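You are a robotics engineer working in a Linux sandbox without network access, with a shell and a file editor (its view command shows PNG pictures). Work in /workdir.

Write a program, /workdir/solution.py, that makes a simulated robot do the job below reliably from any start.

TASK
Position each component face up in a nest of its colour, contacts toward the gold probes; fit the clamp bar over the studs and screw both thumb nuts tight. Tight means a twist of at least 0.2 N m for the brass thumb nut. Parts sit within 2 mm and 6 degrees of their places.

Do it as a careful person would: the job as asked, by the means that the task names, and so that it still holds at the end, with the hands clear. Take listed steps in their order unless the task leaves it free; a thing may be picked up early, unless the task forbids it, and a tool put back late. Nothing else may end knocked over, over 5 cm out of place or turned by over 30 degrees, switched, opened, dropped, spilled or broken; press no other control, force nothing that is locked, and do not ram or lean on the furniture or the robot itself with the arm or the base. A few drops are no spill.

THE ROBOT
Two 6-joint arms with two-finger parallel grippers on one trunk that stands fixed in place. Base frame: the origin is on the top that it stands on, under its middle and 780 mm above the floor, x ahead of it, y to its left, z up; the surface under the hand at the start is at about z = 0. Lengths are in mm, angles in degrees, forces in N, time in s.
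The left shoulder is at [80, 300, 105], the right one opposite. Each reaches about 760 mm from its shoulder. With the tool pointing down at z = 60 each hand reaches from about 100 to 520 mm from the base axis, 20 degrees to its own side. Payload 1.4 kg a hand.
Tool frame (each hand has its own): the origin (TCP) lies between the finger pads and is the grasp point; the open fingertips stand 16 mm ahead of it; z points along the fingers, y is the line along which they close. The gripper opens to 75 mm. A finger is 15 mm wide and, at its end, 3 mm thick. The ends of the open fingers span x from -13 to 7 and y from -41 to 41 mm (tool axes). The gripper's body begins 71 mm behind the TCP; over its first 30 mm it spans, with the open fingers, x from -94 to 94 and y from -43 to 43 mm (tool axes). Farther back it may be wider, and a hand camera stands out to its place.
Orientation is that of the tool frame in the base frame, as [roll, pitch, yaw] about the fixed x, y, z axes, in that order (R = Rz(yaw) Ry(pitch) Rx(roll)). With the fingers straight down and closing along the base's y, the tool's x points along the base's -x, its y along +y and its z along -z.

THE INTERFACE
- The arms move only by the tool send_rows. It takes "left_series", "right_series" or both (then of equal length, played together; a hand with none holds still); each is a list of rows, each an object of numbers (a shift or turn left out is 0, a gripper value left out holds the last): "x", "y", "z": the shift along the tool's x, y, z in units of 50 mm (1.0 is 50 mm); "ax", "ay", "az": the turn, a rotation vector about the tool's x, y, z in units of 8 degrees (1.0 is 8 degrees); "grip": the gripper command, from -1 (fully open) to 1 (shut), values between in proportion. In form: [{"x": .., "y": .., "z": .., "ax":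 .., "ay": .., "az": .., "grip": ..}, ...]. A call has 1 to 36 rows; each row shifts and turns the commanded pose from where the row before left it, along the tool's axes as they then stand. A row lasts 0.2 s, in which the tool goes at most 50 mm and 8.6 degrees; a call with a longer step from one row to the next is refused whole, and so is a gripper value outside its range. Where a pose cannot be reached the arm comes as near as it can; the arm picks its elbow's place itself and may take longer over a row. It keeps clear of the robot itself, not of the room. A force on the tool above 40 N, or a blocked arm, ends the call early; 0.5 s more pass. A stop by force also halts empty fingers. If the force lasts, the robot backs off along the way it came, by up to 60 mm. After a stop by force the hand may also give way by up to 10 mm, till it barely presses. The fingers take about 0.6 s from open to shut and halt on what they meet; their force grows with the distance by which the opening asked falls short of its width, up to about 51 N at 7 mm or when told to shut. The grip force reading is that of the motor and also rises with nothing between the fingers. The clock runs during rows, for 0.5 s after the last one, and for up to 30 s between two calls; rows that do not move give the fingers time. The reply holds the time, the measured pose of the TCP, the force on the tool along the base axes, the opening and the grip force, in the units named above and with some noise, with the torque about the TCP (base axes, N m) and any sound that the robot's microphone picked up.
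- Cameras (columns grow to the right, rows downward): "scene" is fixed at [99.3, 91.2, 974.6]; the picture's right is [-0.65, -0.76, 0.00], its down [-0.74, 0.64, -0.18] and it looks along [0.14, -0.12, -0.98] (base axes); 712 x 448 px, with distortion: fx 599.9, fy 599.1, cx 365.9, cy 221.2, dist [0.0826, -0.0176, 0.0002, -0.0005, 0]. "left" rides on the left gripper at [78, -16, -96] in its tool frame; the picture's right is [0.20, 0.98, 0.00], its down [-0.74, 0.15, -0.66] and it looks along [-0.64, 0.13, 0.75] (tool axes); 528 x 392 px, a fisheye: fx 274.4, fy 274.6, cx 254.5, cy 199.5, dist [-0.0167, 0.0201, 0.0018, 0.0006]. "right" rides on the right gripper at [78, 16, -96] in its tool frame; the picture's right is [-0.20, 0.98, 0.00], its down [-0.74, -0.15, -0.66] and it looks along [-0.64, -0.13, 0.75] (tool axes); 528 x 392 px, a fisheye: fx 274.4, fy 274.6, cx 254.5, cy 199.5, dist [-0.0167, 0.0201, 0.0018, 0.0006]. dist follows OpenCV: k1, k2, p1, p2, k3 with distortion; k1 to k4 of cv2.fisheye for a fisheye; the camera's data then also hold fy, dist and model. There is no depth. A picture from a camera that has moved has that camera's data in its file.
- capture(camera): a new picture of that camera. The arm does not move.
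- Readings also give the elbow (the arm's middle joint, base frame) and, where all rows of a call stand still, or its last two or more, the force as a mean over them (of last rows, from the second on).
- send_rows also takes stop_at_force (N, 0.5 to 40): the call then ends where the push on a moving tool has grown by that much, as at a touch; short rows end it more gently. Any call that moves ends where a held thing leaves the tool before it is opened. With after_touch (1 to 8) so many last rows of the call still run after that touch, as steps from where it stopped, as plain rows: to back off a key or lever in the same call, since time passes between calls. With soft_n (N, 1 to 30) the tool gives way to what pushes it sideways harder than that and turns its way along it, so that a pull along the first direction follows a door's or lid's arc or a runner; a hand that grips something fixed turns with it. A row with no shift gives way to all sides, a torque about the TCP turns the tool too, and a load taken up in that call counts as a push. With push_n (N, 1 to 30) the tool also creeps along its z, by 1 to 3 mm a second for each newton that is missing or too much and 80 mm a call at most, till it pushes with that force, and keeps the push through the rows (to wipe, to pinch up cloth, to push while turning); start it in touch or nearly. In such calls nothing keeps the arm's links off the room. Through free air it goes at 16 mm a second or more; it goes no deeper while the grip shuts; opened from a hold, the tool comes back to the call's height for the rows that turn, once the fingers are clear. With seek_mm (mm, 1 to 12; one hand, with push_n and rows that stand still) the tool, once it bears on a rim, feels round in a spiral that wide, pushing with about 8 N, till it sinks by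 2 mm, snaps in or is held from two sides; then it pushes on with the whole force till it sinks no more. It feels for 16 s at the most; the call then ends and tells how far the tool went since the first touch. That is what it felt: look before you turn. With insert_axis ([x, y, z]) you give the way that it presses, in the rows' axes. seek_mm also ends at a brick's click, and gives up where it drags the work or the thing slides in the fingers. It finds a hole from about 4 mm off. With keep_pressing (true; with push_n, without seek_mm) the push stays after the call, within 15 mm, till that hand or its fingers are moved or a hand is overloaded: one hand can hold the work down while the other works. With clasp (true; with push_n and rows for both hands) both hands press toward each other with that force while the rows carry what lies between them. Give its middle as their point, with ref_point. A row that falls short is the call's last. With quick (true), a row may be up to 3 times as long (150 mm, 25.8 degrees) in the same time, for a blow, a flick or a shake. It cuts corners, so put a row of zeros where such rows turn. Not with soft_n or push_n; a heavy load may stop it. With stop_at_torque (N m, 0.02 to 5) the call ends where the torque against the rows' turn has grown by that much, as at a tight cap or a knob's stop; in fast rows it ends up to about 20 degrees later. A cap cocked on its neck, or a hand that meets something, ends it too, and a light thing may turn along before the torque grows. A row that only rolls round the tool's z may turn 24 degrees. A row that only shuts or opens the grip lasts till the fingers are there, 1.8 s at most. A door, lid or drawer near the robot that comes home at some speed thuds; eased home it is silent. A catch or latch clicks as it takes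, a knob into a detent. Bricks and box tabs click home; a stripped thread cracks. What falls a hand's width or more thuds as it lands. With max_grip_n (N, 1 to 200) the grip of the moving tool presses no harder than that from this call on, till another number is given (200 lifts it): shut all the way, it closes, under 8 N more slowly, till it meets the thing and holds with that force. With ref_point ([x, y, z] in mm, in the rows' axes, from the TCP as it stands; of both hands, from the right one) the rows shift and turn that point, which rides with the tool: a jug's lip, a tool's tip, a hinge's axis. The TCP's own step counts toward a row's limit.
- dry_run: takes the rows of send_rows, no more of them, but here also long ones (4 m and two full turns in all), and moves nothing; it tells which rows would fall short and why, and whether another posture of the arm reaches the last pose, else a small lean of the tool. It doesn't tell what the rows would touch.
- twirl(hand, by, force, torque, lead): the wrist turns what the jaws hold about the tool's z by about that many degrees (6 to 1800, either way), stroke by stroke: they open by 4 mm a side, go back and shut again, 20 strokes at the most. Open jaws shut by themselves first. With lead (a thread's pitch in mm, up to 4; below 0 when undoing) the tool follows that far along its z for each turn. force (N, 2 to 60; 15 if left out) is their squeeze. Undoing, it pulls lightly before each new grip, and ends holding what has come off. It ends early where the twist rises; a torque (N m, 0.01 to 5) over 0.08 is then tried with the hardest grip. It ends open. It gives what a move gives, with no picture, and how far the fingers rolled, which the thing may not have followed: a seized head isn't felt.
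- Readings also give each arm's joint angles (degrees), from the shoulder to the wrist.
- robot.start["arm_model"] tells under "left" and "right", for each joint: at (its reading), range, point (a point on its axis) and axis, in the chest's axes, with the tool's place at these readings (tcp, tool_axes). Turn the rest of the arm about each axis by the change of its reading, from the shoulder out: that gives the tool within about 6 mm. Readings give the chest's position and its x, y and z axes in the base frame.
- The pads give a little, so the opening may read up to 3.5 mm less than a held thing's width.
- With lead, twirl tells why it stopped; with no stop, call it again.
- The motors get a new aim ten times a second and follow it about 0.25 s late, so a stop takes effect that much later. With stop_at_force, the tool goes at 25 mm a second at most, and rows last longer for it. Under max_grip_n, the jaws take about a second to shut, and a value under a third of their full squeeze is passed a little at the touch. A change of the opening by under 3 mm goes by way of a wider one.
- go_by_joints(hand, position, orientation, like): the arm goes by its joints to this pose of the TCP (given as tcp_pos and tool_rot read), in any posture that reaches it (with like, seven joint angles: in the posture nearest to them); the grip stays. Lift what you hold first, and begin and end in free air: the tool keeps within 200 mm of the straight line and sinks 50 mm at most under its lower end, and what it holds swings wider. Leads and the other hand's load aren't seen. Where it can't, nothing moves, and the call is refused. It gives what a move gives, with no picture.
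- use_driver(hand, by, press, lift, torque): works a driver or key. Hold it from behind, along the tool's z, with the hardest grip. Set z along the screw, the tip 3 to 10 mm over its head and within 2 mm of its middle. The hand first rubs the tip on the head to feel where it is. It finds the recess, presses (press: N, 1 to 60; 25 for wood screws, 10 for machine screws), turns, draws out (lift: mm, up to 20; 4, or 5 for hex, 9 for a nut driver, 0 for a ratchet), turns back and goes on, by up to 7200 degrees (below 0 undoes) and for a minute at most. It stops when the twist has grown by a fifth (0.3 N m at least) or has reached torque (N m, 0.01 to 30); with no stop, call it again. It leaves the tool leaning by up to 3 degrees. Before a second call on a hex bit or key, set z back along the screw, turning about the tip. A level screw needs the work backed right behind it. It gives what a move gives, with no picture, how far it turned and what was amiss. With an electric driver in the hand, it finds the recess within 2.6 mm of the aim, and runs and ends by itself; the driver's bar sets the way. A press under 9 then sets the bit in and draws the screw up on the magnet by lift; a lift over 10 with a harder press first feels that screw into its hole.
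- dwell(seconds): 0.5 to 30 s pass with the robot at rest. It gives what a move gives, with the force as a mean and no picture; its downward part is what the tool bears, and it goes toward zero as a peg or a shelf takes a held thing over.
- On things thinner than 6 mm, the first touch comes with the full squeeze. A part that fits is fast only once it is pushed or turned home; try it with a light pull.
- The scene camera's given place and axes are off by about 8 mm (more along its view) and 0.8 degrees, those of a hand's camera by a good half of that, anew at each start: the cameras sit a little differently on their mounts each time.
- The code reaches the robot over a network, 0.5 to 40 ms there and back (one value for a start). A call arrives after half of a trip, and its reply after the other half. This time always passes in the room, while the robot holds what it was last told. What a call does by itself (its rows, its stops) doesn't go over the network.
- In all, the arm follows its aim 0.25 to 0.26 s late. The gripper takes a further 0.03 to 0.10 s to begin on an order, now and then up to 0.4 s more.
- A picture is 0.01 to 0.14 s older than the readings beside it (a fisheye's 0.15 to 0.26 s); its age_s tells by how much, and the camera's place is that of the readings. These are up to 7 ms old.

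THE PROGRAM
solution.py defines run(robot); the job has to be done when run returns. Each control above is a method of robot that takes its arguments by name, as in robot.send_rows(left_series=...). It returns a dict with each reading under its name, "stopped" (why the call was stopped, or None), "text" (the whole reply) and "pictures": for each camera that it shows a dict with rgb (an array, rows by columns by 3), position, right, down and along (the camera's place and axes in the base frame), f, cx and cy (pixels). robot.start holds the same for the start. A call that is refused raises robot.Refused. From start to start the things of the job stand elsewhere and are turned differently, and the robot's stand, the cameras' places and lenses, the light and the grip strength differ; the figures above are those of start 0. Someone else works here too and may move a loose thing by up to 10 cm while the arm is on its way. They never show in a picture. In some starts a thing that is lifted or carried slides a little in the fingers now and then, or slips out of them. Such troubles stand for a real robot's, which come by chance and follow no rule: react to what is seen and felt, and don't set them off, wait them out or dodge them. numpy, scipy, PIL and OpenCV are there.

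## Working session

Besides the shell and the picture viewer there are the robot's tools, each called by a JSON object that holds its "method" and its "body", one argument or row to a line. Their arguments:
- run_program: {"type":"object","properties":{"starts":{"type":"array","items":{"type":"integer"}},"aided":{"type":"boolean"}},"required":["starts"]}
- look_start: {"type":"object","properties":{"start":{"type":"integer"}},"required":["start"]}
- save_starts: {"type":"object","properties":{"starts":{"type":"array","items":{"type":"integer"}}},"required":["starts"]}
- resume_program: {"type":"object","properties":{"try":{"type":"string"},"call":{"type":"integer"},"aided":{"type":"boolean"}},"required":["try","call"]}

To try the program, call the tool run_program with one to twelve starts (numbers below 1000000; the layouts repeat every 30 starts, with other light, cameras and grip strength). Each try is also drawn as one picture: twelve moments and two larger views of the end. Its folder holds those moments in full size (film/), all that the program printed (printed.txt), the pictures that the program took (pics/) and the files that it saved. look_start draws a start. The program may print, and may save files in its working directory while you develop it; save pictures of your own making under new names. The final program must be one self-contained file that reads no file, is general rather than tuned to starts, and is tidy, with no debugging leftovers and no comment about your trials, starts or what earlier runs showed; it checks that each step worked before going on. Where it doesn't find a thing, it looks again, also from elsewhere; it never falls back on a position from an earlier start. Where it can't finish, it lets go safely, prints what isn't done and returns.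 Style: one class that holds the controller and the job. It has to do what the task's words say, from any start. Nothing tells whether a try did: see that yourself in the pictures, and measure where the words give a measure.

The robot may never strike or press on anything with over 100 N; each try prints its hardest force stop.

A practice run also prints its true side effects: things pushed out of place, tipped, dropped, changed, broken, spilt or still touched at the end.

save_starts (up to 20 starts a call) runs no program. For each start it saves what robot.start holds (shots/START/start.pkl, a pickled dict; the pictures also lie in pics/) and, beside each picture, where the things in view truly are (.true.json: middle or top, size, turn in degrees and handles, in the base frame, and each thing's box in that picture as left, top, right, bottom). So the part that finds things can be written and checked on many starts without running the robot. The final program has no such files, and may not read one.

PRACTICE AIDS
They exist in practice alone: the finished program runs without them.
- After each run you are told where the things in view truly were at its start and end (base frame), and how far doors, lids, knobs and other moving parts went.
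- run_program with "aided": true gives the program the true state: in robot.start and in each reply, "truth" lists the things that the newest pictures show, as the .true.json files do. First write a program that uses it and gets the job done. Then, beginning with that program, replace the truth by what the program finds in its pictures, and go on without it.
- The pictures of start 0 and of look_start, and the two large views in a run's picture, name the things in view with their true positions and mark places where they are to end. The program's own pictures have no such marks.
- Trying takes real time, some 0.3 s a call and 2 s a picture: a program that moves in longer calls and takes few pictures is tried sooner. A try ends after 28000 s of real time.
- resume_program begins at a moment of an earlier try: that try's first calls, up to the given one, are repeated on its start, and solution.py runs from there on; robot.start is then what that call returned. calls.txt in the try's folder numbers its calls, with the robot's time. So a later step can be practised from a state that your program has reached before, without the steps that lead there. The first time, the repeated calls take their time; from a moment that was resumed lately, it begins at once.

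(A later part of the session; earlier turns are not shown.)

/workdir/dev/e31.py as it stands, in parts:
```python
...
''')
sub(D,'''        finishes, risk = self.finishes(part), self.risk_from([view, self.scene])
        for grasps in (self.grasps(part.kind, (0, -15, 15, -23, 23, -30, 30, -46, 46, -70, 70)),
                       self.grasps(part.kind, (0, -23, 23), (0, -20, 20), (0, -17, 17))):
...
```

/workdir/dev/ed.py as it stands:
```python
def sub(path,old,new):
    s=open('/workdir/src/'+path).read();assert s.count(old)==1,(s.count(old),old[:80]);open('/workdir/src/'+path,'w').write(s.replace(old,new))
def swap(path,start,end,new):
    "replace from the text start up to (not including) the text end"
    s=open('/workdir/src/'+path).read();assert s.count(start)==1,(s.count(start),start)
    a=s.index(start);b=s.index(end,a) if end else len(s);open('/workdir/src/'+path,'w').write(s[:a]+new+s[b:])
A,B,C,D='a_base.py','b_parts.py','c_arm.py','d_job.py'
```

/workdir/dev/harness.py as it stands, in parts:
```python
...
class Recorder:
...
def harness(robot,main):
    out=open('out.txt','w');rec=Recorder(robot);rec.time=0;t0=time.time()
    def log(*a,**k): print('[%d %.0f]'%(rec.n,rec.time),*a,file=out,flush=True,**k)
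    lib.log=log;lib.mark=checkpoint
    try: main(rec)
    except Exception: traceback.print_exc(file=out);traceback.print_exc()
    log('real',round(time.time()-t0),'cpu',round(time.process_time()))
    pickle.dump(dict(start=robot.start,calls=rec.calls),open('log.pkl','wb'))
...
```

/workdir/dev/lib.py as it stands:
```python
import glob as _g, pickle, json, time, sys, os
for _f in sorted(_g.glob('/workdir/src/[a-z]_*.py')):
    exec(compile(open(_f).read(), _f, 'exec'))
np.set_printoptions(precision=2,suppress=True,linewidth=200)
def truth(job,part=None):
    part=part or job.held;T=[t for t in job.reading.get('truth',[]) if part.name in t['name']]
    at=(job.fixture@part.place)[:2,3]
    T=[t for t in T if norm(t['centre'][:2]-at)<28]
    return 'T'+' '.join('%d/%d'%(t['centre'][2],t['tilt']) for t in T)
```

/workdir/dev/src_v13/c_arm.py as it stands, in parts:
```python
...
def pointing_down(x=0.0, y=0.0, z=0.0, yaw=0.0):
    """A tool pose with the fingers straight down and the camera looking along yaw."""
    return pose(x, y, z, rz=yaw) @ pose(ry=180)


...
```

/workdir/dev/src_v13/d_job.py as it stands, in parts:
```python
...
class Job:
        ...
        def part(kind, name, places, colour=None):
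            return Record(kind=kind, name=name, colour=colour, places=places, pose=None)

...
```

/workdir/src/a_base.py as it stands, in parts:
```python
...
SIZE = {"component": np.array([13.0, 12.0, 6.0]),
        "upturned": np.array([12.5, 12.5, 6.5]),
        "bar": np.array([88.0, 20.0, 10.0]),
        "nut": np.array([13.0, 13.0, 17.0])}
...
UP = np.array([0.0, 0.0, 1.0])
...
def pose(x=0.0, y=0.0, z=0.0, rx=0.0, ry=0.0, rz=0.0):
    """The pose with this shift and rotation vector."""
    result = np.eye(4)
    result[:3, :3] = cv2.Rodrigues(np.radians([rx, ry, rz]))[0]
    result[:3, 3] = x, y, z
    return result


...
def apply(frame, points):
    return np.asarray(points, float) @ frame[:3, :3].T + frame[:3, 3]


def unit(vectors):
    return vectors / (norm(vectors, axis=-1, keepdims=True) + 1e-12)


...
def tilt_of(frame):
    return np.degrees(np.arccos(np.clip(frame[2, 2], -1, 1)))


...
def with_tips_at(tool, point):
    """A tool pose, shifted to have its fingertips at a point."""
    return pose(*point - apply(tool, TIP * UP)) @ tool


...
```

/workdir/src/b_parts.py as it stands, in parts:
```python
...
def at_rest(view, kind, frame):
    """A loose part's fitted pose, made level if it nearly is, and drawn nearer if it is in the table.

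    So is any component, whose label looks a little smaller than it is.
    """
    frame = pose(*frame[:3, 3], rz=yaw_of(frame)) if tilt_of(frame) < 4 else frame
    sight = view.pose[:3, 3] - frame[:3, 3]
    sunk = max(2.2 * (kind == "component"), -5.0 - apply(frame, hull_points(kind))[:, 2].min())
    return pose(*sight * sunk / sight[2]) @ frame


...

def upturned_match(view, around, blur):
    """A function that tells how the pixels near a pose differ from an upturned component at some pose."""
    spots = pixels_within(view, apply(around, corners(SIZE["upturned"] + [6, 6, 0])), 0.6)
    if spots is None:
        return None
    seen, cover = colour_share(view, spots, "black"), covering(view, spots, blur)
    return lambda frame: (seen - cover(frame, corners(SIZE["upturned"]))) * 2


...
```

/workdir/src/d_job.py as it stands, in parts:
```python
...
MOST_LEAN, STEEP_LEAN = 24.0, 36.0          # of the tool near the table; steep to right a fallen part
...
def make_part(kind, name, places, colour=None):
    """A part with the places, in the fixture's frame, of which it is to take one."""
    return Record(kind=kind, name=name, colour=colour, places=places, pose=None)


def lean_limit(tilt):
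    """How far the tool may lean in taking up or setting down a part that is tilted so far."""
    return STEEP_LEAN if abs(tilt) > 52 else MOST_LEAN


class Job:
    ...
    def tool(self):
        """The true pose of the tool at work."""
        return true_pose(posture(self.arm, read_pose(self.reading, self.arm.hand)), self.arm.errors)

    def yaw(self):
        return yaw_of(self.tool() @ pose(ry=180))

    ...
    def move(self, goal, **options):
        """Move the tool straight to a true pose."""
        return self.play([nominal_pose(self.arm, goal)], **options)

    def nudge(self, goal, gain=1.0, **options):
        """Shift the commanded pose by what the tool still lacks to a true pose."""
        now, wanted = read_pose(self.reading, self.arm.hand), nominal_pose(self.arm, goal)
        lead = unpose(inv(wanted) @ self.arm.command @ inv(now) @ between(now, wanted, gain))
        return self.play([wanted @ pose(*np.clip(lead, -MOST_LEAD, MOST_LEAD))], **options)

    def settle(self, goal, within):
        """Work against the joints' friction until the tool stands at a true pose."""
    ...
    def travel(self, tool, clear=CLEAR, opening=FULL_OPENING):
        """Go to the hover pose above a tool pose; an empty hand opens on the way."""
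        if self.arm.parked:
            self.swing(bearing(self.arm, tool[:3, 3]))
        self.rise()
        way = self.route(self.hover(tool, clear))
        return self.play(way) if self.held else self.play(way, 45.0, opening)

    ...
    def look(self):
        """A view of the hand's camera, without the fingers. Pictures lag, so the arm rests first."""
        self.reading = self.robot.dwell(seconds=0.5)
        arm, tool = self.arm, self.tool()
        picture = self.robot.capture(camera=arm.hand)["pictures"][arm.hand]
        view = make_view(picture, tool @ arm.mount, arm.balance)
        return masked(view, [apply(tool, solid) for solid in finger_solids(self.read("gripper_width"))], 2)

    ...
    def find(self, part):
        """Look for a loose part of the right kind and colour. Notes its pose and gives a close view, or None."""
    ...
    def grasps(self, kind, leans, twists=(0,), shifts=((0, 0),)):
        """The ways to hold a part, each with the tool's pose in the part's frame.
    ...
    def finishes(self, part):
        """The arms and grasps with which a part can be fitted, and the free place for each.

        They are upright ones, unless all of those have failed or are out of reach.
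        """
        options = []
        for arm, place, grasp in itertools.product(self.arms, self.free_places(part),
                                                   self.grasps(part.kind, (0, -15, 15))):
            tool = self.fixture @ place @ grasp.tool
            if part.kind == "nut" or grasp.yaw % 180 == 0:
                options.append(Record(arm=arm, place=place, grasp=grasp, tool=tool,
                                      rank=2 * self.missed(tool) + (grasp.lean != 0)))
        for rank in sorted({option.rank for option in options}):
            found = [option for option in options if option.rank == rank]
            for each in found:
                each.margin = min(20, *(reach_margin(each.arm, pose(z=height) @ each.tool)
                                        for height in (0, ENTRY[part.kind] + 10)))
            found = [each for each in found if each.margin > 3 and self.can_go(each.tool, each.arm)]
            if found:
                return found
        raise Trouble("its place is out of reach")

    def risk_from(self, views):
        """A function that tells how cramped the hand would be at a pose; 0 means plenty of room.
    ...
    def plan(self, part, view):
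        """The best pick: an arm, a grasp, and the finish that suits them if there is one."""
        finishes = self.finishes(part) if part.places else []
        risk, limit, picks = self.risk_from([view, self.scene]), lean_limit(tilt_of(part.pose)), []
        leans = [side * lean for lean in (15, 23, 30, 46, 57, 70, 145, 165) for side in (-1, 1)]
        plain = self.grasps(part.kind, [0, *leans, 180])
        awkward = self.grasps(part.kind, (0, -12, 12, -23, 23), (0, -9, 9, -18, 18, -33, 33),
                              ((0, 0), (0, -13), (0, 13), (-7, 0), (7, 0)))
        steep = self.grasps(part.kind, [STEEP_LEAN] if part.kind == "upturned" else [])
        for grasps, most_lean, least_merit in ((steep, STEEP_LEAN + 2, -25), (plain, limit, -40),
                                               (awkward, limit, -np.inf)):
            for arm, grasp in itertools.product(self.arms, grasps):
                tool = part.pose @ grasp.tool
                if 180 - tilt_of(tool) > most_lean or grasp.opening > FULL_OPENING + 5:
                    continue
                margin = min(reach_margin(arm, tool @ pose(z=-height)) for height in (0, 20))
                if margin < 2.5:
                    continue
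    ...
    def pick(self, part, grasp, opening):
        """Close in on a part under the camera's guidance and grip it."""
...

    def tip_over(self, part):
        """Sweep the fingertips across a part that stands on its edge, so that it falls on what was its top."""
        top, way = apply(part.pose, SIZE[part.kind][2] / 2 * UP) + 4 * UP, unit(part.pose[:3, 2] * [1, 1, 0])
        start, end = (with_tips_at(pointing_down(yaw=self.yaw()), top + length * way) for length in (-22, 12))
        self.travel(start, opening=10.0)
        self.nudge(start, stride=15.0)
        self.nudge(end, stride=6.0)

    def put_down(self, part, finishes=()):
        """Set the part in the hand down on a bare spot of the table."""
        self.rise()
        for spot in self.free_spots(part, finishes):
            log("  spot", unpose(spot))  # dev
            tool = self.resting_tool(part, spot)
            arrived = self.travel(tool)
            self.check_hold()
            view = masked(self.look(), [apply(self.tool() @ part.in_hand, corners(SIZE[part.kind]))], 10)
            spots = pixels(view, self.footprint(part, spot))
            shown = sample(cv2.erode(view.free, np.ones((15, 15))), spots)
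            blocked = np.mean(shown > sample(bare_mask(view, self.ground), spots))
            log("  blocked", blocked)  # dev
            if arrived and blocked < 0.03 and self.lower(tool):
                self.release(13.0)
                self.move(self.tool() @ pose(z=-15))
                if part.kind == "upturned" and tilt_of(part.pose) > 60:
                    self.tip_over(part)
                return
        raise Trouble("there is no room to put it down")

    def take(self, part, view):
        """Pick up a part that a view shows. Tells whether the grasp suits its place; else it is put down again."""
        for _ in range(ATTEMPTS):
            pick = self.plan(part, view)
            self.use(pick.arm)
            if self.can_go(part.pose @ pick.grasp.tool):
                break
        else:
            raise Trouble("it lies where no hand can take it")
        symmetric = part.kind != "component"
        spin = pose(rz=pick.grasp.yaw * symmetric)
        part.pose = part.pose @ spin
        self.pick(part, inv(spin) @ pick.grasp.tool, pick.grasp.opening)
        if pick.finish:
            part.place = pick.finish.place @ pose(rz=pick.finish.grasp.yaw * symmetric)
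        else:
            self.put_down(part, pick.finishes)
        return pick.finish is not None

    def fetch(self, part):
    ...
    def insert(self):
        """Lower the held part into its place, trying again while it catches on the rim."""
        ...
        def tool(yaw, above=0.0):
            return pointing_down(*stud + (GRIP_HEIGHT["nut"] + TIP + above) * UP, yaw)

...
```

View /workdir/dev/v.png

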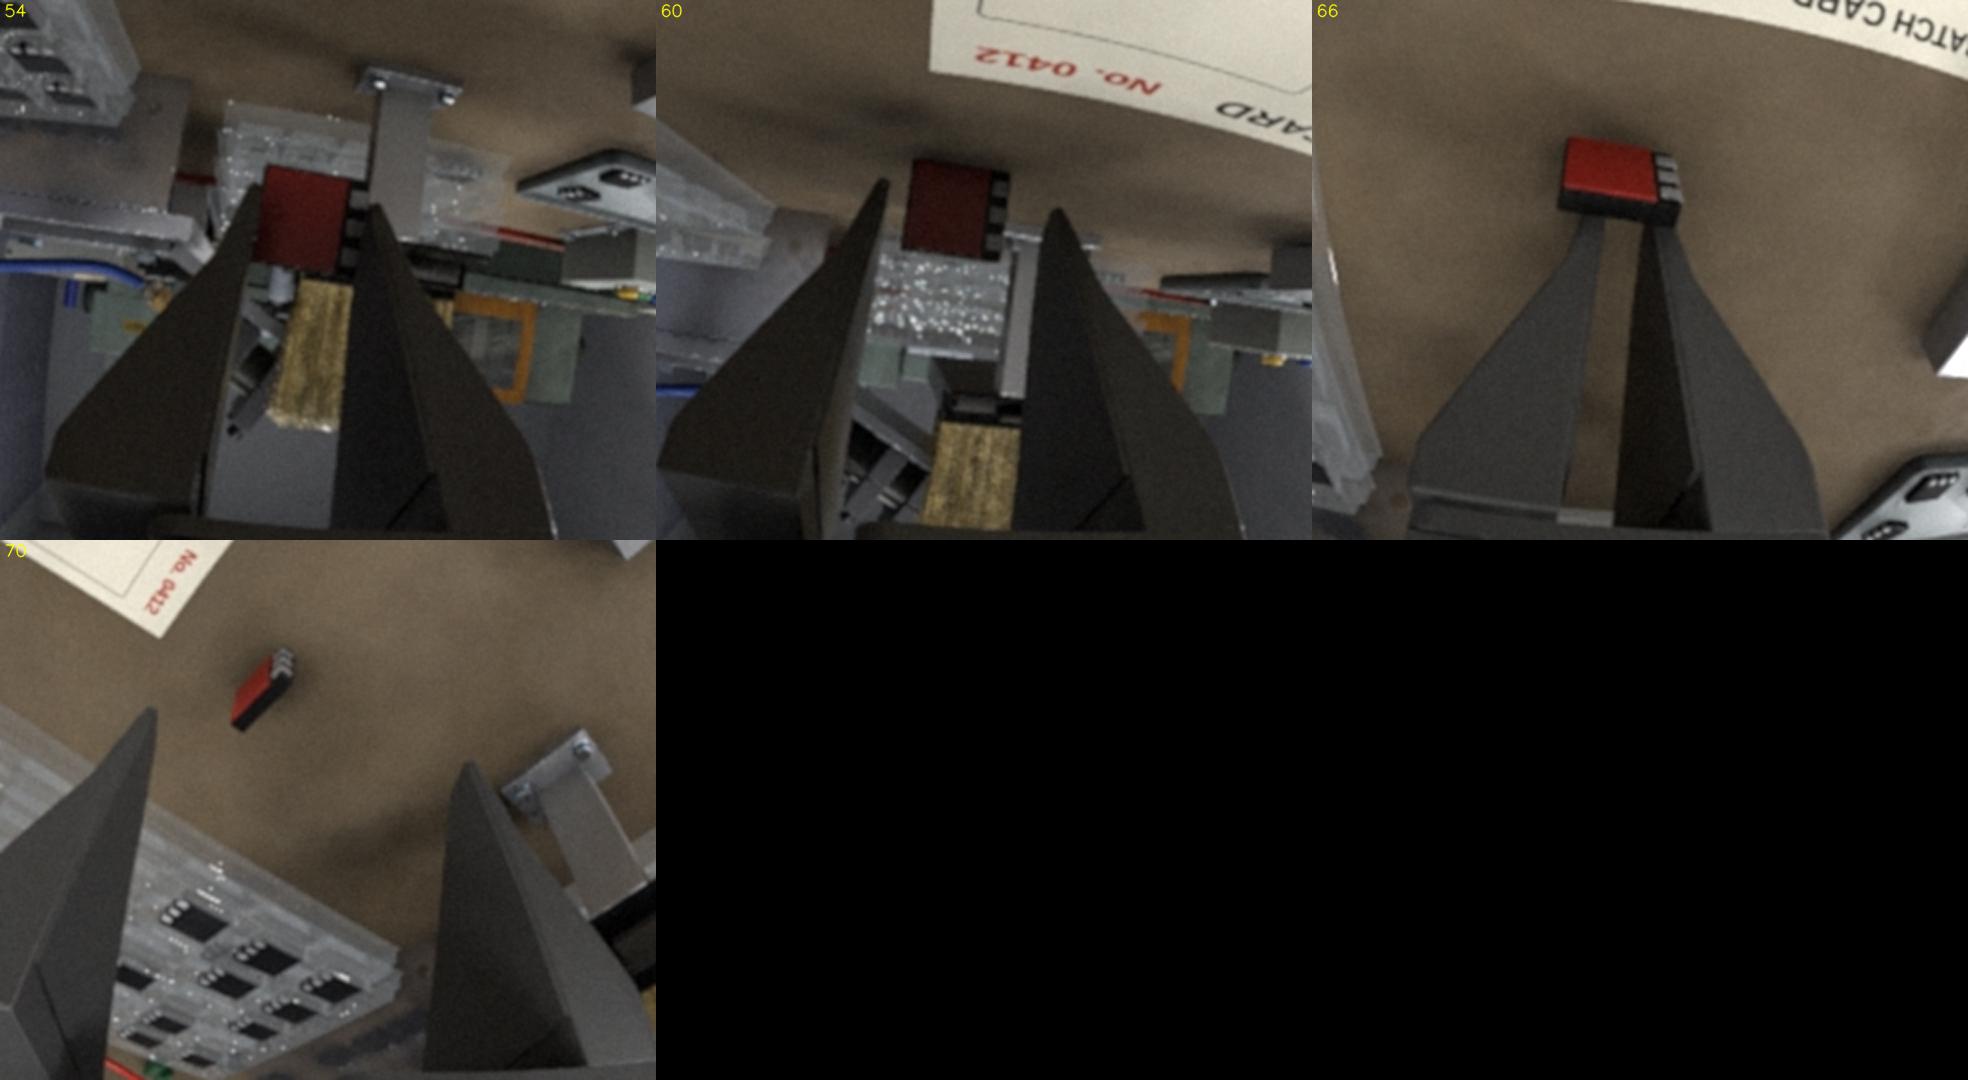

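```bash
cd /workdir/dev && python3 - <<'E'
from ed import *
swap(D,'    def tip_over(self, part):','    def put_down','''    def tip_over(self, part):
        """Sweep the fingertips up across a part that stands on its edge, so that it falls on what was its top."""
        middle, way = apply(part.pose, SIZE[part.kind][2] / 2 * UP), unit(part.pose[:3, 2] * [1, 1, 0])
        start = with_tips_at(pointing_down(yaw=self.yaw()), middle - 22 * way - 2 * UP)
        self.travel(start, opening=10.0)
        self.move(start, stride=15.0)
        self.settle(start, 2.0)
        self.nudge(pose(*32 * way + 16 * UP) @ start, stride=6.0)

''')
sub(D,'''        They are upright ones, unless all of those have failed or are out of reach.
        """
        options = []''','''        They are upright ones, unless all of those have failed or are out of reach. An upturned
        component has no place yet: it takes a steep grasp to turn it over.
        """
        if part.kind == "upturned":
            return [Record(arm=arm, place=None, grasp=grasp, margin=0)
                    for arm in self.arms for grasp in self.grasps(part.kind, [STEEP_LEAN])]
        options = []''')
sub(D,'''        finishes = self.finishes(part) if part.places else []
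        risk, limit, picks = self.risk_from([view, self.scene]), lean_limit(tilt_of(part.pose)), []''','''        finishes, risk = self.finishes(part), self.risk_from([view, self.scene])
        limit, picks = lean_limit(tilt_of(part.pose)), []''')
sub(D,'(steep, STEEP_LEAN + 2, -25)','(steep, STEEP_LEAN + 2, -10)')
sub(D,'''        if pick.finish:
            part.place = pick.finish.place @ pose(rz=pick.finish.grasp.yaw * symmetric)
        else:
            self.put_down(part, pick.finishes)
        return pick.finish is not None
''','''        if pick.finish and pick.finish.place is not None:
            part.place = pick.finish.place @ pose(rz=pick.finish.grasp.yaw * symmetric)
            return True
        self.put_down(part, () if pick.finish else pick.finishes)
        return False
''')
E
cat > flips.py <<'E'
import sys
sys.path.insert(0,'/workdir/dev')
from harness import *
from lib import np,pose,inv
class Flipper(lib.Job):
    "practice hook: lays the first component(s) face down before the job begins on them"
    todo=1;tips=0
    def track(s,part):
        if not hasattr(part,'real'): return super().track(part)
        real=part.real;spin=inv(real.pose)@part.pose
        super().track(real);part.pose=real.pose@spin
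    def tell(s,what):
        lib.log('  TRUTH',what,[(t['name'],t['centre'],t['tilt']) for t in s.reading.get('truth',[]) if 'component' in t['name'] and t['tilt']>20])
    def tip_over(s,part):
        s.look();s.tell('edge');super().tip_over(part);s.look();s.tell('tipped');s.tips+=1
    def fetch(s,part):
        while s.tips==0 and s.fitted:
            view=s.find(part);fake=lib.make_part('upturned','fake',[],'black');fake.real=part;fake.pose=part.pose
            s.take(fake,view)
            s.upturned.pose=s.tool()@fake.in_hand;part.pose=s.upturned.pose;lib.log('FLIPPED',s.tips)
        super().fetch(part)
    def steps(s):
        S=super().steps()[:6];c=S[s.pick_no][2].colour
        return [x for x in S if x[2].colour==c]
def flipper():
    import random
    Flipper.pick_no=random.randrange(6)
    return lambda robot:Flipper(robot).run()
E
cat > /workdir/solution.py <<'E'
import sys
sys.path.insert(0,'/workdir/dev')
from flips import *
def run(robot): harness(robot,flipper())
E
```

```text
(no output)
```

{"method": "run_program", "body": {
  "starts": [30,33,37,41,44,47],
  "aided": true
}}

```text
start 30: the program ran to its end; ended at 1133 s after 857 calls; force stops 0; side effects: none; picture: runs/049_start30/film.png
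truly, at the start (base frame, mm): test fixture middle [195.0, -64.0, 28.0], turned -155.0 degrees; red component middle [162.0, 88.0, 7.0], turned -66.0 degrees; blue component middle [266.0, 123.0, 7.0], turned 92.0 degrees; yellow component middle [419.0, 104.0, 3.0], turned -121.0 degrees; blue component middle [282.0, 189.0, 7.0], turned 135.0 degrees; yellow component middle [335.0, -41.0, 3.0], turned 7.0 degrees; red component middle [343.0, 32.0, 3.0], turned 76.0 degrees; clamp bar middle [340.0, 148.0, 9.0], turned -90.0 degrees; brass thumb nut middle [209.0, 194.0, 13.0], turned 56.0 degrees; brass thumb nut middle [163.0, 253.0, 9.0], turned 4.0 degrees; second near bristle tuft middle [414.0, -238.0, 115.0], turned to -0.0 degrees (shut 0.0, open 50.0); finished component middle [308.0, -375.0, 27.0], turned -89.0 degrees; second near bristle tips middle [414.0, -238.0, 147.0], slid to -0.0 (shut 0.0, open 28.0); finished component middle [351.0, -375.0, 27.0], turned -90.0 degrees; parts scale tare button middle [464.0, 345.0, 19.0], slid to -0.0 (shut 0.0, open 2.0); good bin middle [310.0, 310.0, 30.0], turned -88.0 degrees
truly, at the end (base frame, mm): test fixture middle [195.0, -64.0, 28.0], turned -155.0 degrees; red component middle [162.0, 88.0, 7.0], turned -66.0 degrees; blue component middle [266.0, 123.0, 7.0], turned 92.0 degrees; yellow component middle [205.0, -85.0, 29.0], turned -156.0 degrees; blue component middle [282.0, 189.0, 7.0], turned 135.0 degrees; yellow component middle [147.0, -61.0, 29.0], turned 25.0 degrees; red component middle [343.0, 32.0, 3.0], turned 76.0 degrees; clamp bar middle [340.0, 148.0, 9.0], turned -90.0 degrees; brass thumb nut middle [209.0, 194.0, 13.0], turned 56.0 degrees; brass thumb nut middle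 [163.0, 253.0, 9.0], turned 4.0 degrees; finished component middle [265.0, -441.0, 10.0], turned -89.0 degrees; upper front blister tray middle [286.0, -441.0, 26.0], turned -90.0 degrees; blister tray middle [286.0, -441.0, 9.0], turned -90.0 degrees; hex key middle [175.0, -640.0, 3.0], turned -75.0 degrees; reject bin middle [310.0, 440.0, 30.0], turned -90.0 degrees; finished component middle [308.0, -441.0, 27.0], turned -88.0 degrees
truly, parts that move: second near bristle tuft turns from 0 (shut) to 50 (open) degrees: -0 at the start, -0.1 to 0.1 on the way, 0.1 at the end; second near bristle tips slides from 0 (shut) to 28 (open) mm: -0 at the start, -0 to -0 on the way, -0 at the end; parts scale tare button slides from 0 (shut) to 2 (open) mm: -0 at the start, -0 to -0 on the way, -0 at the end; first near bristle tuft turns from 0 (shut) to 50 (open) degrees: 0 at the start, -8.2 to 0.1 on the way, -0.3 at the end; first near bristle tips slides from 0 (shut) to 28 (open) mm: -0 at the start, -0 to -0 on the way, -0 at the end; first left bristle tuft turns from 0 (shut) to 50 (open) degrees: 0 at the start, 0 to 0 on the way, 0 at the end; reset button slides from 0 (shut) to 4 (open) mm: -0 at the start, -0 to -0 on the way, -0 at the end; first left bristle tips slides from 0 (shut) to 28 (open) mm: -0 at the start, -0 to -0 on the way, -0 at the end
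seating a yellow component: it is no longer where it was seen
seating a yellow component: the hand did not get to it
seating a yellow component: it is not in the fingers
seating a yellow component: the hand did not get to it
seating a yellow component: there is no room to put it down
seating a yellow component: it is no longer where it was seen
seating a yellow component: the hand did not get to it
Done.

start 33: the program ran to its end; ended at 1252 s after 861 calls; force stops 0; side effects: none; picture: runs/049_start33/film.png
truly, at the start (base frame, mm): test fixture middle [220.0, 100.0, 28.0], turned 0.0 degrees; red component middle [162.0, 288.0, 7.0], turned -66.0 degrees; blue component middle [197.0, 468.0, 3.0], turned -108.0 degrees; yellow component middle [200.0, 359.0, 7.0], turned -122.0 degrees; blue component middle [240.0, 273.0, 7.0], turned 49.0 degrees; yellow component middle [288.0, 263.0, 7.0], turned 106.0 degrees; red component middle [245.0, 316.0, 7.0], turned -84.0 degrees; clamp bar middle [340.0, 348.0, 9.0], turned -90.0 degrees; brass thumb nut middle [216.0, 189.0, 9.0], turned -174.0 degrees; brass thumb nut middle [348.0, 209.0, 9.0], turned -35.0 degrees; air hose middle [389.0, -333.0, 82.0]; finished component middle [394.0, -306.0, 27.0], turned -91.0 degrees; finished component middle [351.0, -307.0, 27.0], turned -90.0 degrees; finished component middle [351.0, -274.0, 27.0], turned -91.0 degrees; finished component middle [394.0, -240.0, 27.0], turned -88.0 degrees; raw component middle [418.0, 237.0, 7.0], turned -83.0 degrees
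truly, at the end (base frame, mm): test fixture middle [220.0, 100.0, 28.0], turned 0.0 degrees; red component middle [162.0, 288.0, 7.0], turned -66.0 degrees; blue component middle [197.0, 468.0, 3.0], turned -108.0 degrees; yellow component middle [287.0, -69.0, 3.0], turned 60.0 degrees; blue component middle [240.0, 273.0, 7.0], turned 49.0 degrees; yellow component middle [220.0, 123.0, 29.0], turned 0.0 degrees; red component middle [245.0, 316.0, 7.0], turned -84.0 degrees; clamp bar middle [340.0, 348.0, 9.0], turned -90.0 degrees; brass thumb nut middle [216.0, 189.0, 9.0], turned -174.0 degrees; brass thumb nut middle [348.0, 209.0, 9.0], turned -35.0 degrees; finished component middle [308.0, -175.0, 27.0], turned -89.0 degrees; batch card middle [185.0, -35.0, 0.0], turned -87.0 degrees; finished component middle [351.0, -175.0, 27.0], turned -90.0 degrees; finished component middle [394.0, -174.0, 27.0], turned -90.0 degrees; finished component middle [351.0, -208.0, 27.0], turned -89.0 degrees; finished component middle [351.0, -208.0, 10.0], turned -92.0 degrees
truly, parts that move: first near bristle tuft turns from 0 (shut) to 50 (open) degrees: 0 at the start, 0 to 0 on the way, 0 at the end; first near bristle tips slides from 0 (shut) to 28 (open) mm: -0 at the start, -0 to -0 on the way, -0 at the end; first left bristle tuft turns from 0 (shut) to 50 (open) degrees: 0 at the start, 0 to 0 on the way, 0 at the end; pressure knob turns from 0 (shut) to 280 (open) degrees: 200 at the start, 200 to 200 on the way, 200 at the end; second near bristle tuft turns from 0 (shut) to 50 (open) degrees: -0 at the start, -0 to 0.1 on the way, 0.1 at the end; second near bristle tips slides from 0 (shut) to 28 (open) mm: -0 at the start, -0 to -0 on the way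, -0 at the end; first left bristle tips slides from 0 (shut) to 28 (open) mm: -0 at the start, -0 to -0 on the way, -0 at the end; parts scale tare button slides from 0 (shut) to 2 (open) mm: -0 at the start, -0 to -0 on the way, -0 at the end
seating a yellow component: there is no room to put it down
seating a yellow component: the hand did not get to it
seating a yellow component: there is no room to put it down
seating a yellow component: the hand did not get to it
seating a yellow component: there is no room to put it down
seating a yellow component: it is not in the fingers
seating a yellow component: there is no room to put it down
seating a yellow component: there is no room to put it down
Not done: seating a yellow component.

start 37: the program ran to its end; ended at 738 s after 608 calls; force stops 0; side effects: none; picture: runs/049_start37/film.png
truly, at the start (base frame, mm): test fixture middle [228.0, -89.0, 28.0], turned 126.0 degrees; red component middle [207.0, 50.0, 7.0], turned -148.0 degrees; blue component middle [187.0, 221.0, 7.0], turned -54.0 degrees; yellow component middle [170.0, 276.0, 3.0], turned -33.0 degrees; blue component middle [284.0, 76.0, 7.0], turned -63.0 degrees; yellow component middle [293.0, 196.0, 7.0], turned -14.0 degrees; red component middle [220.0, 148.0, 7.0], turned 122.0 degrees; clamp bar middle [340.0, 148.0, 9.0], turned -90.0 degrees; brass thumb nut middle [435.0, 102.0, 9.0], turned 167.0 degrees; brass thumb nut middle [289.0, 143.0, 13.0], turned -24.0 degrees; finished component middle [308.0, -375.0, 27.0], turned -89.0 degrees; second near bristle tuft middle [414.0, -238.0, 115.0], turned to -0.0 degrees (shut 0.0, open 50.0); second near bristle tips middle [414.0, -238.0, 147.0],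 slid to -0.0 (shut 0.0, open 28.0); finished component middle [351.0, -375.0, 27.0], turned -90.0 degrees; parts scale tare button middle [464.0, 345.0, 19.0], slid to -0.0 (shut 0.0, open 2.0); good bin middle [310.0, 310.0, 30.0], turned -88.0 degrees
truly, at the end (base frame, mm): test fixture middle [228.0, -89.0, 28.0], turned 126.0 degrees; red component middle [207.0, 50.0, 7.0], turned -148.0 degrees; blue component middle [235.0, -136.0, 29.0], turned 127.0 degrees; yellow component middle [170.0, 276.0, 3.0], turned -33.0 degrees; blue component middle [246.0, -75.0, 29.0], turned -54.0 degrees; yellow component middle [293.0, 196.0, 7.0], turned -14.0 degrees; red component middle [220.0, 148.0, 7.0], turned 122.0 degrees; clamp bar middle [340.0, 148.0, 9.0], turned -90.0 degrees; brass thumb nut middle [435.0, 102.0, 9.0], turned 167.0 degrees; brass thumb nut middle [289.0, 143.0, 13.0], turned -24.0 degrees; finished component middle [265.0, -441.0, 10.0], turned -89.0 degrees; upper front blister tray middle [287.0, -441.0, 26.0], turned -90.0 degrees; blister tray middle [287.0, -441.0, 9.0], turned -90.0 degrees; finished component middle [308.0, -441.0, 27.0], turned -88.0 degrees; hex key middle [175.0, -640.0, 3.0], turned -75.0 degrees; reject bin middle [310.0, 440.0, 30.0], turned -90.0 degrees
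truly, parts that move: second near bristle tuft turns from 0 (shut) to 50 (open) degrees: -0 at the start, -0.8 to -0 on the way, 0 at the end; second near bristle tips slides from 0 (shut) to 28 (open) mm: -0 at the start, -0 to -0 on the way, -0 at the end; parts scale tare button slides from 0 (shut) to 2 (open) mm: -0 at the start, -0 to -0 on the way, -0 at the end; first near bristle tuft turns from 0 (shut) to 50 (open) degrees: 0 at the start, 0 to 0 on the way, 0 at the end; first near bristle tips slides from 0 (shut) to 28 (open) mm: -0 at the start, -0 to -0 on the way, -0 at the end; first left bristle tuft turns from 0 (shut) to 50 (open) degrees: 0 at the start, 0 to 0 on the way, 0 at the end; first left bristle tips slides from 0 (shut) to 28 (open) mm: -0 at the start, -0 to -0 on the way, -0 at the end
seating a blue component: it is no longer where it was seen
seating a blue component: the hand did not get to it
seating a blue component: the hand did not get to it
Done.

start 41: the program ran to its end; ended at 1684 s after 1275 calls; force stops 1, the hardest at 40 N; side effects: none; picture: runs/049_start41/film.png
truly, at the start (base frame, mm): test fixture middle [245.0, -26.0, 28.0], turned -76.0 degrees; red component middle [231.0, 339.0, 3.0], turned -63.0 degrees; blue component middle [228.0, 238.0, 7.0], turned 174.0 degrees; yellow component middle [234.0, 192.0, 7.0], turned -14.0 degrees; blue component middle [366.0, 0.0, 3.0], turned -114.0 degrees; yellow component middle [295.0, 119.0, 7.0], turned -96.0 degrees; red component middle [363.0, 68.0, 3.0], turned -179.0 degrees; clamp bar middle [390.0, 198.0, 9.0], turned -90.0 degrees; brass thumb nut middle [453.0, 158.0, 9.0], turned 61.0 degrees; brass thumb nut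 middle [326.0, 207.0, 13.0], turned 119.0 degrees; finished component middle [401.0, -325.0, 27.0], turned -90.0 degrees; finished component middle [358.0, -325.0, 27.0], turned -89.0 degrees; finished component middle [444.0, -324.0, 27.0], turned -90.0 degrees; finished component middle [401.0, -358.0, 27.0], turned -89.0 degrees; good bin middle [360.0, 360.0, 30.0], turned -88.0 degrees; finished component middle [444.0, -357.0, 27.0], turned -89.0 degrees
truly, at the end (base frame, mm): test fixture middle [245.0, -26.0, 28.0], turned -76.0 degrees; red component middle [231.0, 339.0, 3.0], turned -63.0 degrees; blue component middle [228.0, 238.0, 7.0], turned 174.0 degrees; yellow component middle [138.0, 70.0, 3.0], turned 150.0 degrees; blue component middle [366.0, 0.0, 3.0], turned -114.0 degrees; yellow component middle [233.0, -72.0, 29.0], turned 103.0 degrees; red component middle [363.0, 68.0, 3.0], turned -179.0 degrees; clamp bar middle [390.0, 198.0, 9.0], turned -90.0 degrees; brass thumb nut middle [453.0, 158.0, 9.0], turned 61.0 degrees; brass thumb nut middle [326.0, 207.0, 13.0], turned 119.0 degrees; hex key middle [225.0, -590.0, 3.0], turned -75.0 degrees; finished component middle [315.0, -391.0, 10.0], turned -89.0 degrees; upper front blister tray middle [337.0, -391.0, 26.0], turned -90.0 degrees; blister tray middle [337.0, -391.0, 9.0], turned -90.0 degrees; finished component middle [358.0, -391.0, 27.0], turned -88.0 degrees; reject bin middle [360.0, 490.0, 30.0], turned -90.0 degrees
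truly, parts that move: second near bristle tuft turns from 0 (shut) to 50 (open) degrees: -0 at the start, -0 to -0 on the way, -0 at the end; first near bristle tuft turns from 0 (shut) to 50 (open) degrees: 0 at the start, 0 to 0 on the way, 0 at the end; first near bristle tips slides from 0 (shut) to 28 (open) mm: -0 at the start, -0 to -0 on the way, -0 at the end; first left bristle tuft turns from 0 (shut) to 50 (open) degrees: 0 at the start, 0 to 0 on the way, 0 at the end; second near bristle tips slides from 0 (shut) to 28 (open) mm: -0 at the start, -0 to -0 on the way, -0 at the end; first left bristle tips slides from 0 (shut) to 28 (open) mm: -0 at the start, -0 to -0 on the way, -0 at the end
seating a yellow component: it is not in the fingers
seating a yellow component: it is no longer where it was seen
seating a yellow component: it is no longer where it was seen
seating a yellow component: it is no longer where it was seen
seating a yellow component: the hand did not get to it
seating a yellow component: it is no longer where it was seen
seating a yellow component: it is no longer where it was seen
seating a yellow component: the hand did not get to it
seating a yellow component: it is no longer where it was seen
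Not done: seating a yellow component.

start 44: the program ran to its end; ended at 956 s after 759 calls; force stops 0; side effects: none; picture: runs/049_start44/film.png
truly, at the start (base frame, mm): test fixture middle [284.0, 165.0, 28.0], turned -50.0 degrees; red component middle [212.0, 338.0, 7.0], turned -66.0 degrees; blue component middle [219.0, 294.0, 6.0], turned -177.0 degrees; yellow component middle [241.0, 408.0, 7.0], turned 136.0 degrees; blue component middle [286.0, 447.0, 7.0], turned 164.0 degrees; yellow component middle [241.0, 461.0, 7.0], turned 93.0 degrees; red component middle [339.0, 475.0, 7.0], turned -69.0 degrees; clamp bar middle [390.0, 398.0, 9.0], turned -90.0 degrees; brass thumb nut middle [230.0, 527.0, 9.0], turned 67.0 degrees; brass thumb nut middle [281.0, 336.0, 13.0], turned 115.0 degrees; air hose middle [439.0, -283.0, 82.0]; finished component middle [401.0, -257.0, 27.0], turned -90.0 degrees; finished component middle [444.0, -256.0, 27.0], turned -91.0 degrees; finished component middle [401.0, -224.0, 27.0], turned -91.0 degrees; terminal block middle [456.0, -343.0, 7.0], turned -82.0 degrees; finished component middle [358.0, -191.0, 27.0], turned -88.0 degrees
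truly, at the end (base frame, mm): test fixture middle [284.0, 165.0, 28.0], turned -50.0 degrees; red component middle [328.0, 147.0, 29.0], turned -50.0 degrees; blue component middle [219.0, 294.0, 6.0], turned -177.0 degrees; yellow component middle [241.0, 408.0, 7.0], turned 136.0 degrees; blue component middle [286.0, 447.0, 7.0], turned 164.0 degrees; yellow component middle [241.0, 461.0, 7.0], turned 93.0 degrees; red component middle [240.0, 183.0, 29.0], turned 130.0 degrees; clamp bar middle [390.0, 398.0, 9.0], turned -90.0 degrees; brass thumb nut middle [230.0, 527.0, 9.0], turned 67.0 degrees; brass thumb nut middle [281.0, 336.0, 13.0], turned 115.0 degrees; pliers middle [217.0, -581.0, 8.0], turned -86.0 degrees; hex key middle [225.0, -390.0, 3.0], turned -75.0 degrees; pressure needle middle [308.0, -580.0, 84.0], turned to 135.0 degrees (shut 0.0, open 270.0); parts mat middle [300.0, 398.0, 2.0], turned -90.0 degrees; pressure knob middle [350.0, -580.0, 112.0], turned to 200.0 degrees (shut 0.0, open 280.0); good bin middle [360.0, 560.0, 30.0], turned -88.0 degrees
truly, parts that move: pressure knob turns from 0 (shut) to 280 (open) degrees: 200 at the start, 200 to 200 on the way, 200 at the end; first near bristle tuft turns from 0 (shut) to 50 (open) degrees: 0 at the start, 0 to 0 on the way, 0 at the end; first near bristle tips slides from 0 (shut) to 28 (open) mm: -0 at the start, -0 to -0 on the way, -0 at the end; first left bristle tips slides from 0 (shut) to 28 (open) mm: -0 at the start, -0 to -0 on the way, -0 at the end; first left bristle tuft turns from 0 (shut) to 50 (open) degrees: 0 at the start, 0 to 0 on the way, 0 at the end; parts scale tare button slides from 0 (shut) to 2 (open) mm: -0 at the start, -0 to -0 on the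 way, -0 at the end; second near bristle tuft turns from 0 (shut) to 50 (open) degrees: -0 at the start, -0 to -0 on the way, -0 at the end; second near bristle tips slides from 0 (shut) to 28 (open) mm: -0 at the start, -0 to -0 on the way, -0 at the end
seating a red component: the hand did not get to it
seating a red component: it is not in the fingers
seating a red component: it is no longer where it was seen
Done.

start 47: the program ran to its end; ended at 1485 s after 1114 calls; force stops 0; side effects: none; picture: runs/049_start47/film.png
truly, at the start (base frame, mm): test fixture middle [262.0, -58.0, 29.0], turned 90.0 degrees; red component middle [453.0, 157.0, 3.0], turned 20.0 degrees; blue component middle [251.0, 347.0, 3.0], turned 179.0 degrees; yellow component middle [272.0, 206.0, 7.0], turned -125.0 degrees; blue component middle [285.0, 256.0, 7.0], turned -120.0 degrees; yellow component middle [210.0, 229.0, 7.0], turned 169.0 degrees; red component middle [212.0, 102.0, 7.0], turned 108.0 degrees; clamp bar middle [388.0, 169.0, 9.0], turned -93.0 degrees; brass thumb nut middle [329.0, 192.0, 13.0], turned 107.0 degrees; brass thumb nut middle [357.0, 5.0, 9.0], turned -122.0 degrees; finished component middle [401.0, -325.0, 27.0], turned -90.0 degrees; finished component middle [358.0, -325.0, 27.0], turned -89.0 degrees; finished component middle [444.0, -324.0, 27.0], turned -90.0 degrees; finished component middle [401.0, -358.0, 27.0], turned -89.0 degrees; good bin middle [360.0, 360.0, 30.0], turned -88.0 degrees; finished component middle [444.0, -357.0, 27.0], turned -89.0 degrees
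truly, at the end (base frame, mm): test fixture middle [262.0, -58.0, 29.0], turned 90.0 degrees; red component middle [453.0, 157.0, 3.0], turned 20.0 degrees; blue component middle [240.0, -100.0, 30.0], turned 90.0 degrees; yellow component middle [272.0, 206.0, 7.0], turned -125.0 degrees; blue component middle [285.0, -58.0, 29.0], turned -90.0 degrees; yellow component middle [210.0, 229.0, 7.0], turned 169.0 degrees; red component middle [212.0, 102.0, 7.0], turned 108.0 degrees; clamp bar middle [388.0, 169.0, 9.0], turned -93.0 degrees; brass thumb nut middle [329.0, 192.0, 13.0], turned 107.0 degrees; brass thumb nut middle [357.0, 5.0, 9.0], turned -122.0 degrees; hex key middle [225.0, -590.0, 3.0], turned -75.0 degrees; finished component middle [315.0, -391.0, 10.0], turned -89.0 degrees; upper front blister tray middle [337.0, -391.0, 26.0], turned -90.0 degrees; reject bin middle [360.0, 490.0, 30.0], turned -90.0 degrees; blister tray middle [337.0, -391.0, 9.0], turned -90.0 degrees; finished component middle [358.0, -391.0, 27.0], turned -88.0 degrees
truly, parts that move: second near bristle tuft turns from 0 (shut) to 50 (open) degrees: -0 at the start, -0 to -0 on the way, -0 at the end; first near bristle tuft turns from 0 (shut) to 50 (open) degrees: 0 at the start, 0 to 0 on the way, 0 at the end; first near bristle tips slides from 0 (shut) to 28 (open) mm: -0 at the start, -0 to -0 on the way, -0 at the end; first left bristle tuft turns from 0 (shut) to 50 (open) degrees: 0 at the start, 0 to 0 on the way, 0 at the end; second near bristle tips slides from 0 (shut) to 28 (open) mm: -0 at the start, -0 to -0 on the way, -0 at the end; first left bristle tips slides from 0 (shut) to 28 (open) mm: -0 at the start, -0 to -0 on the way, -0 at the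 end; parts scale tare button slides from 0 (shut) to 2 (open) mm: -0 at the start, -0 to -0 on the way, -0 at the end
seating a blue component: there is no room to put it down
seating a blue component: the hand did not get to it
seating a blue component: it was not found
seating a blue component: it is no longer where it was seen
seating a blue component: it is no longer where it was seen
seating a blue component: it is not in the fingers
Done.
```

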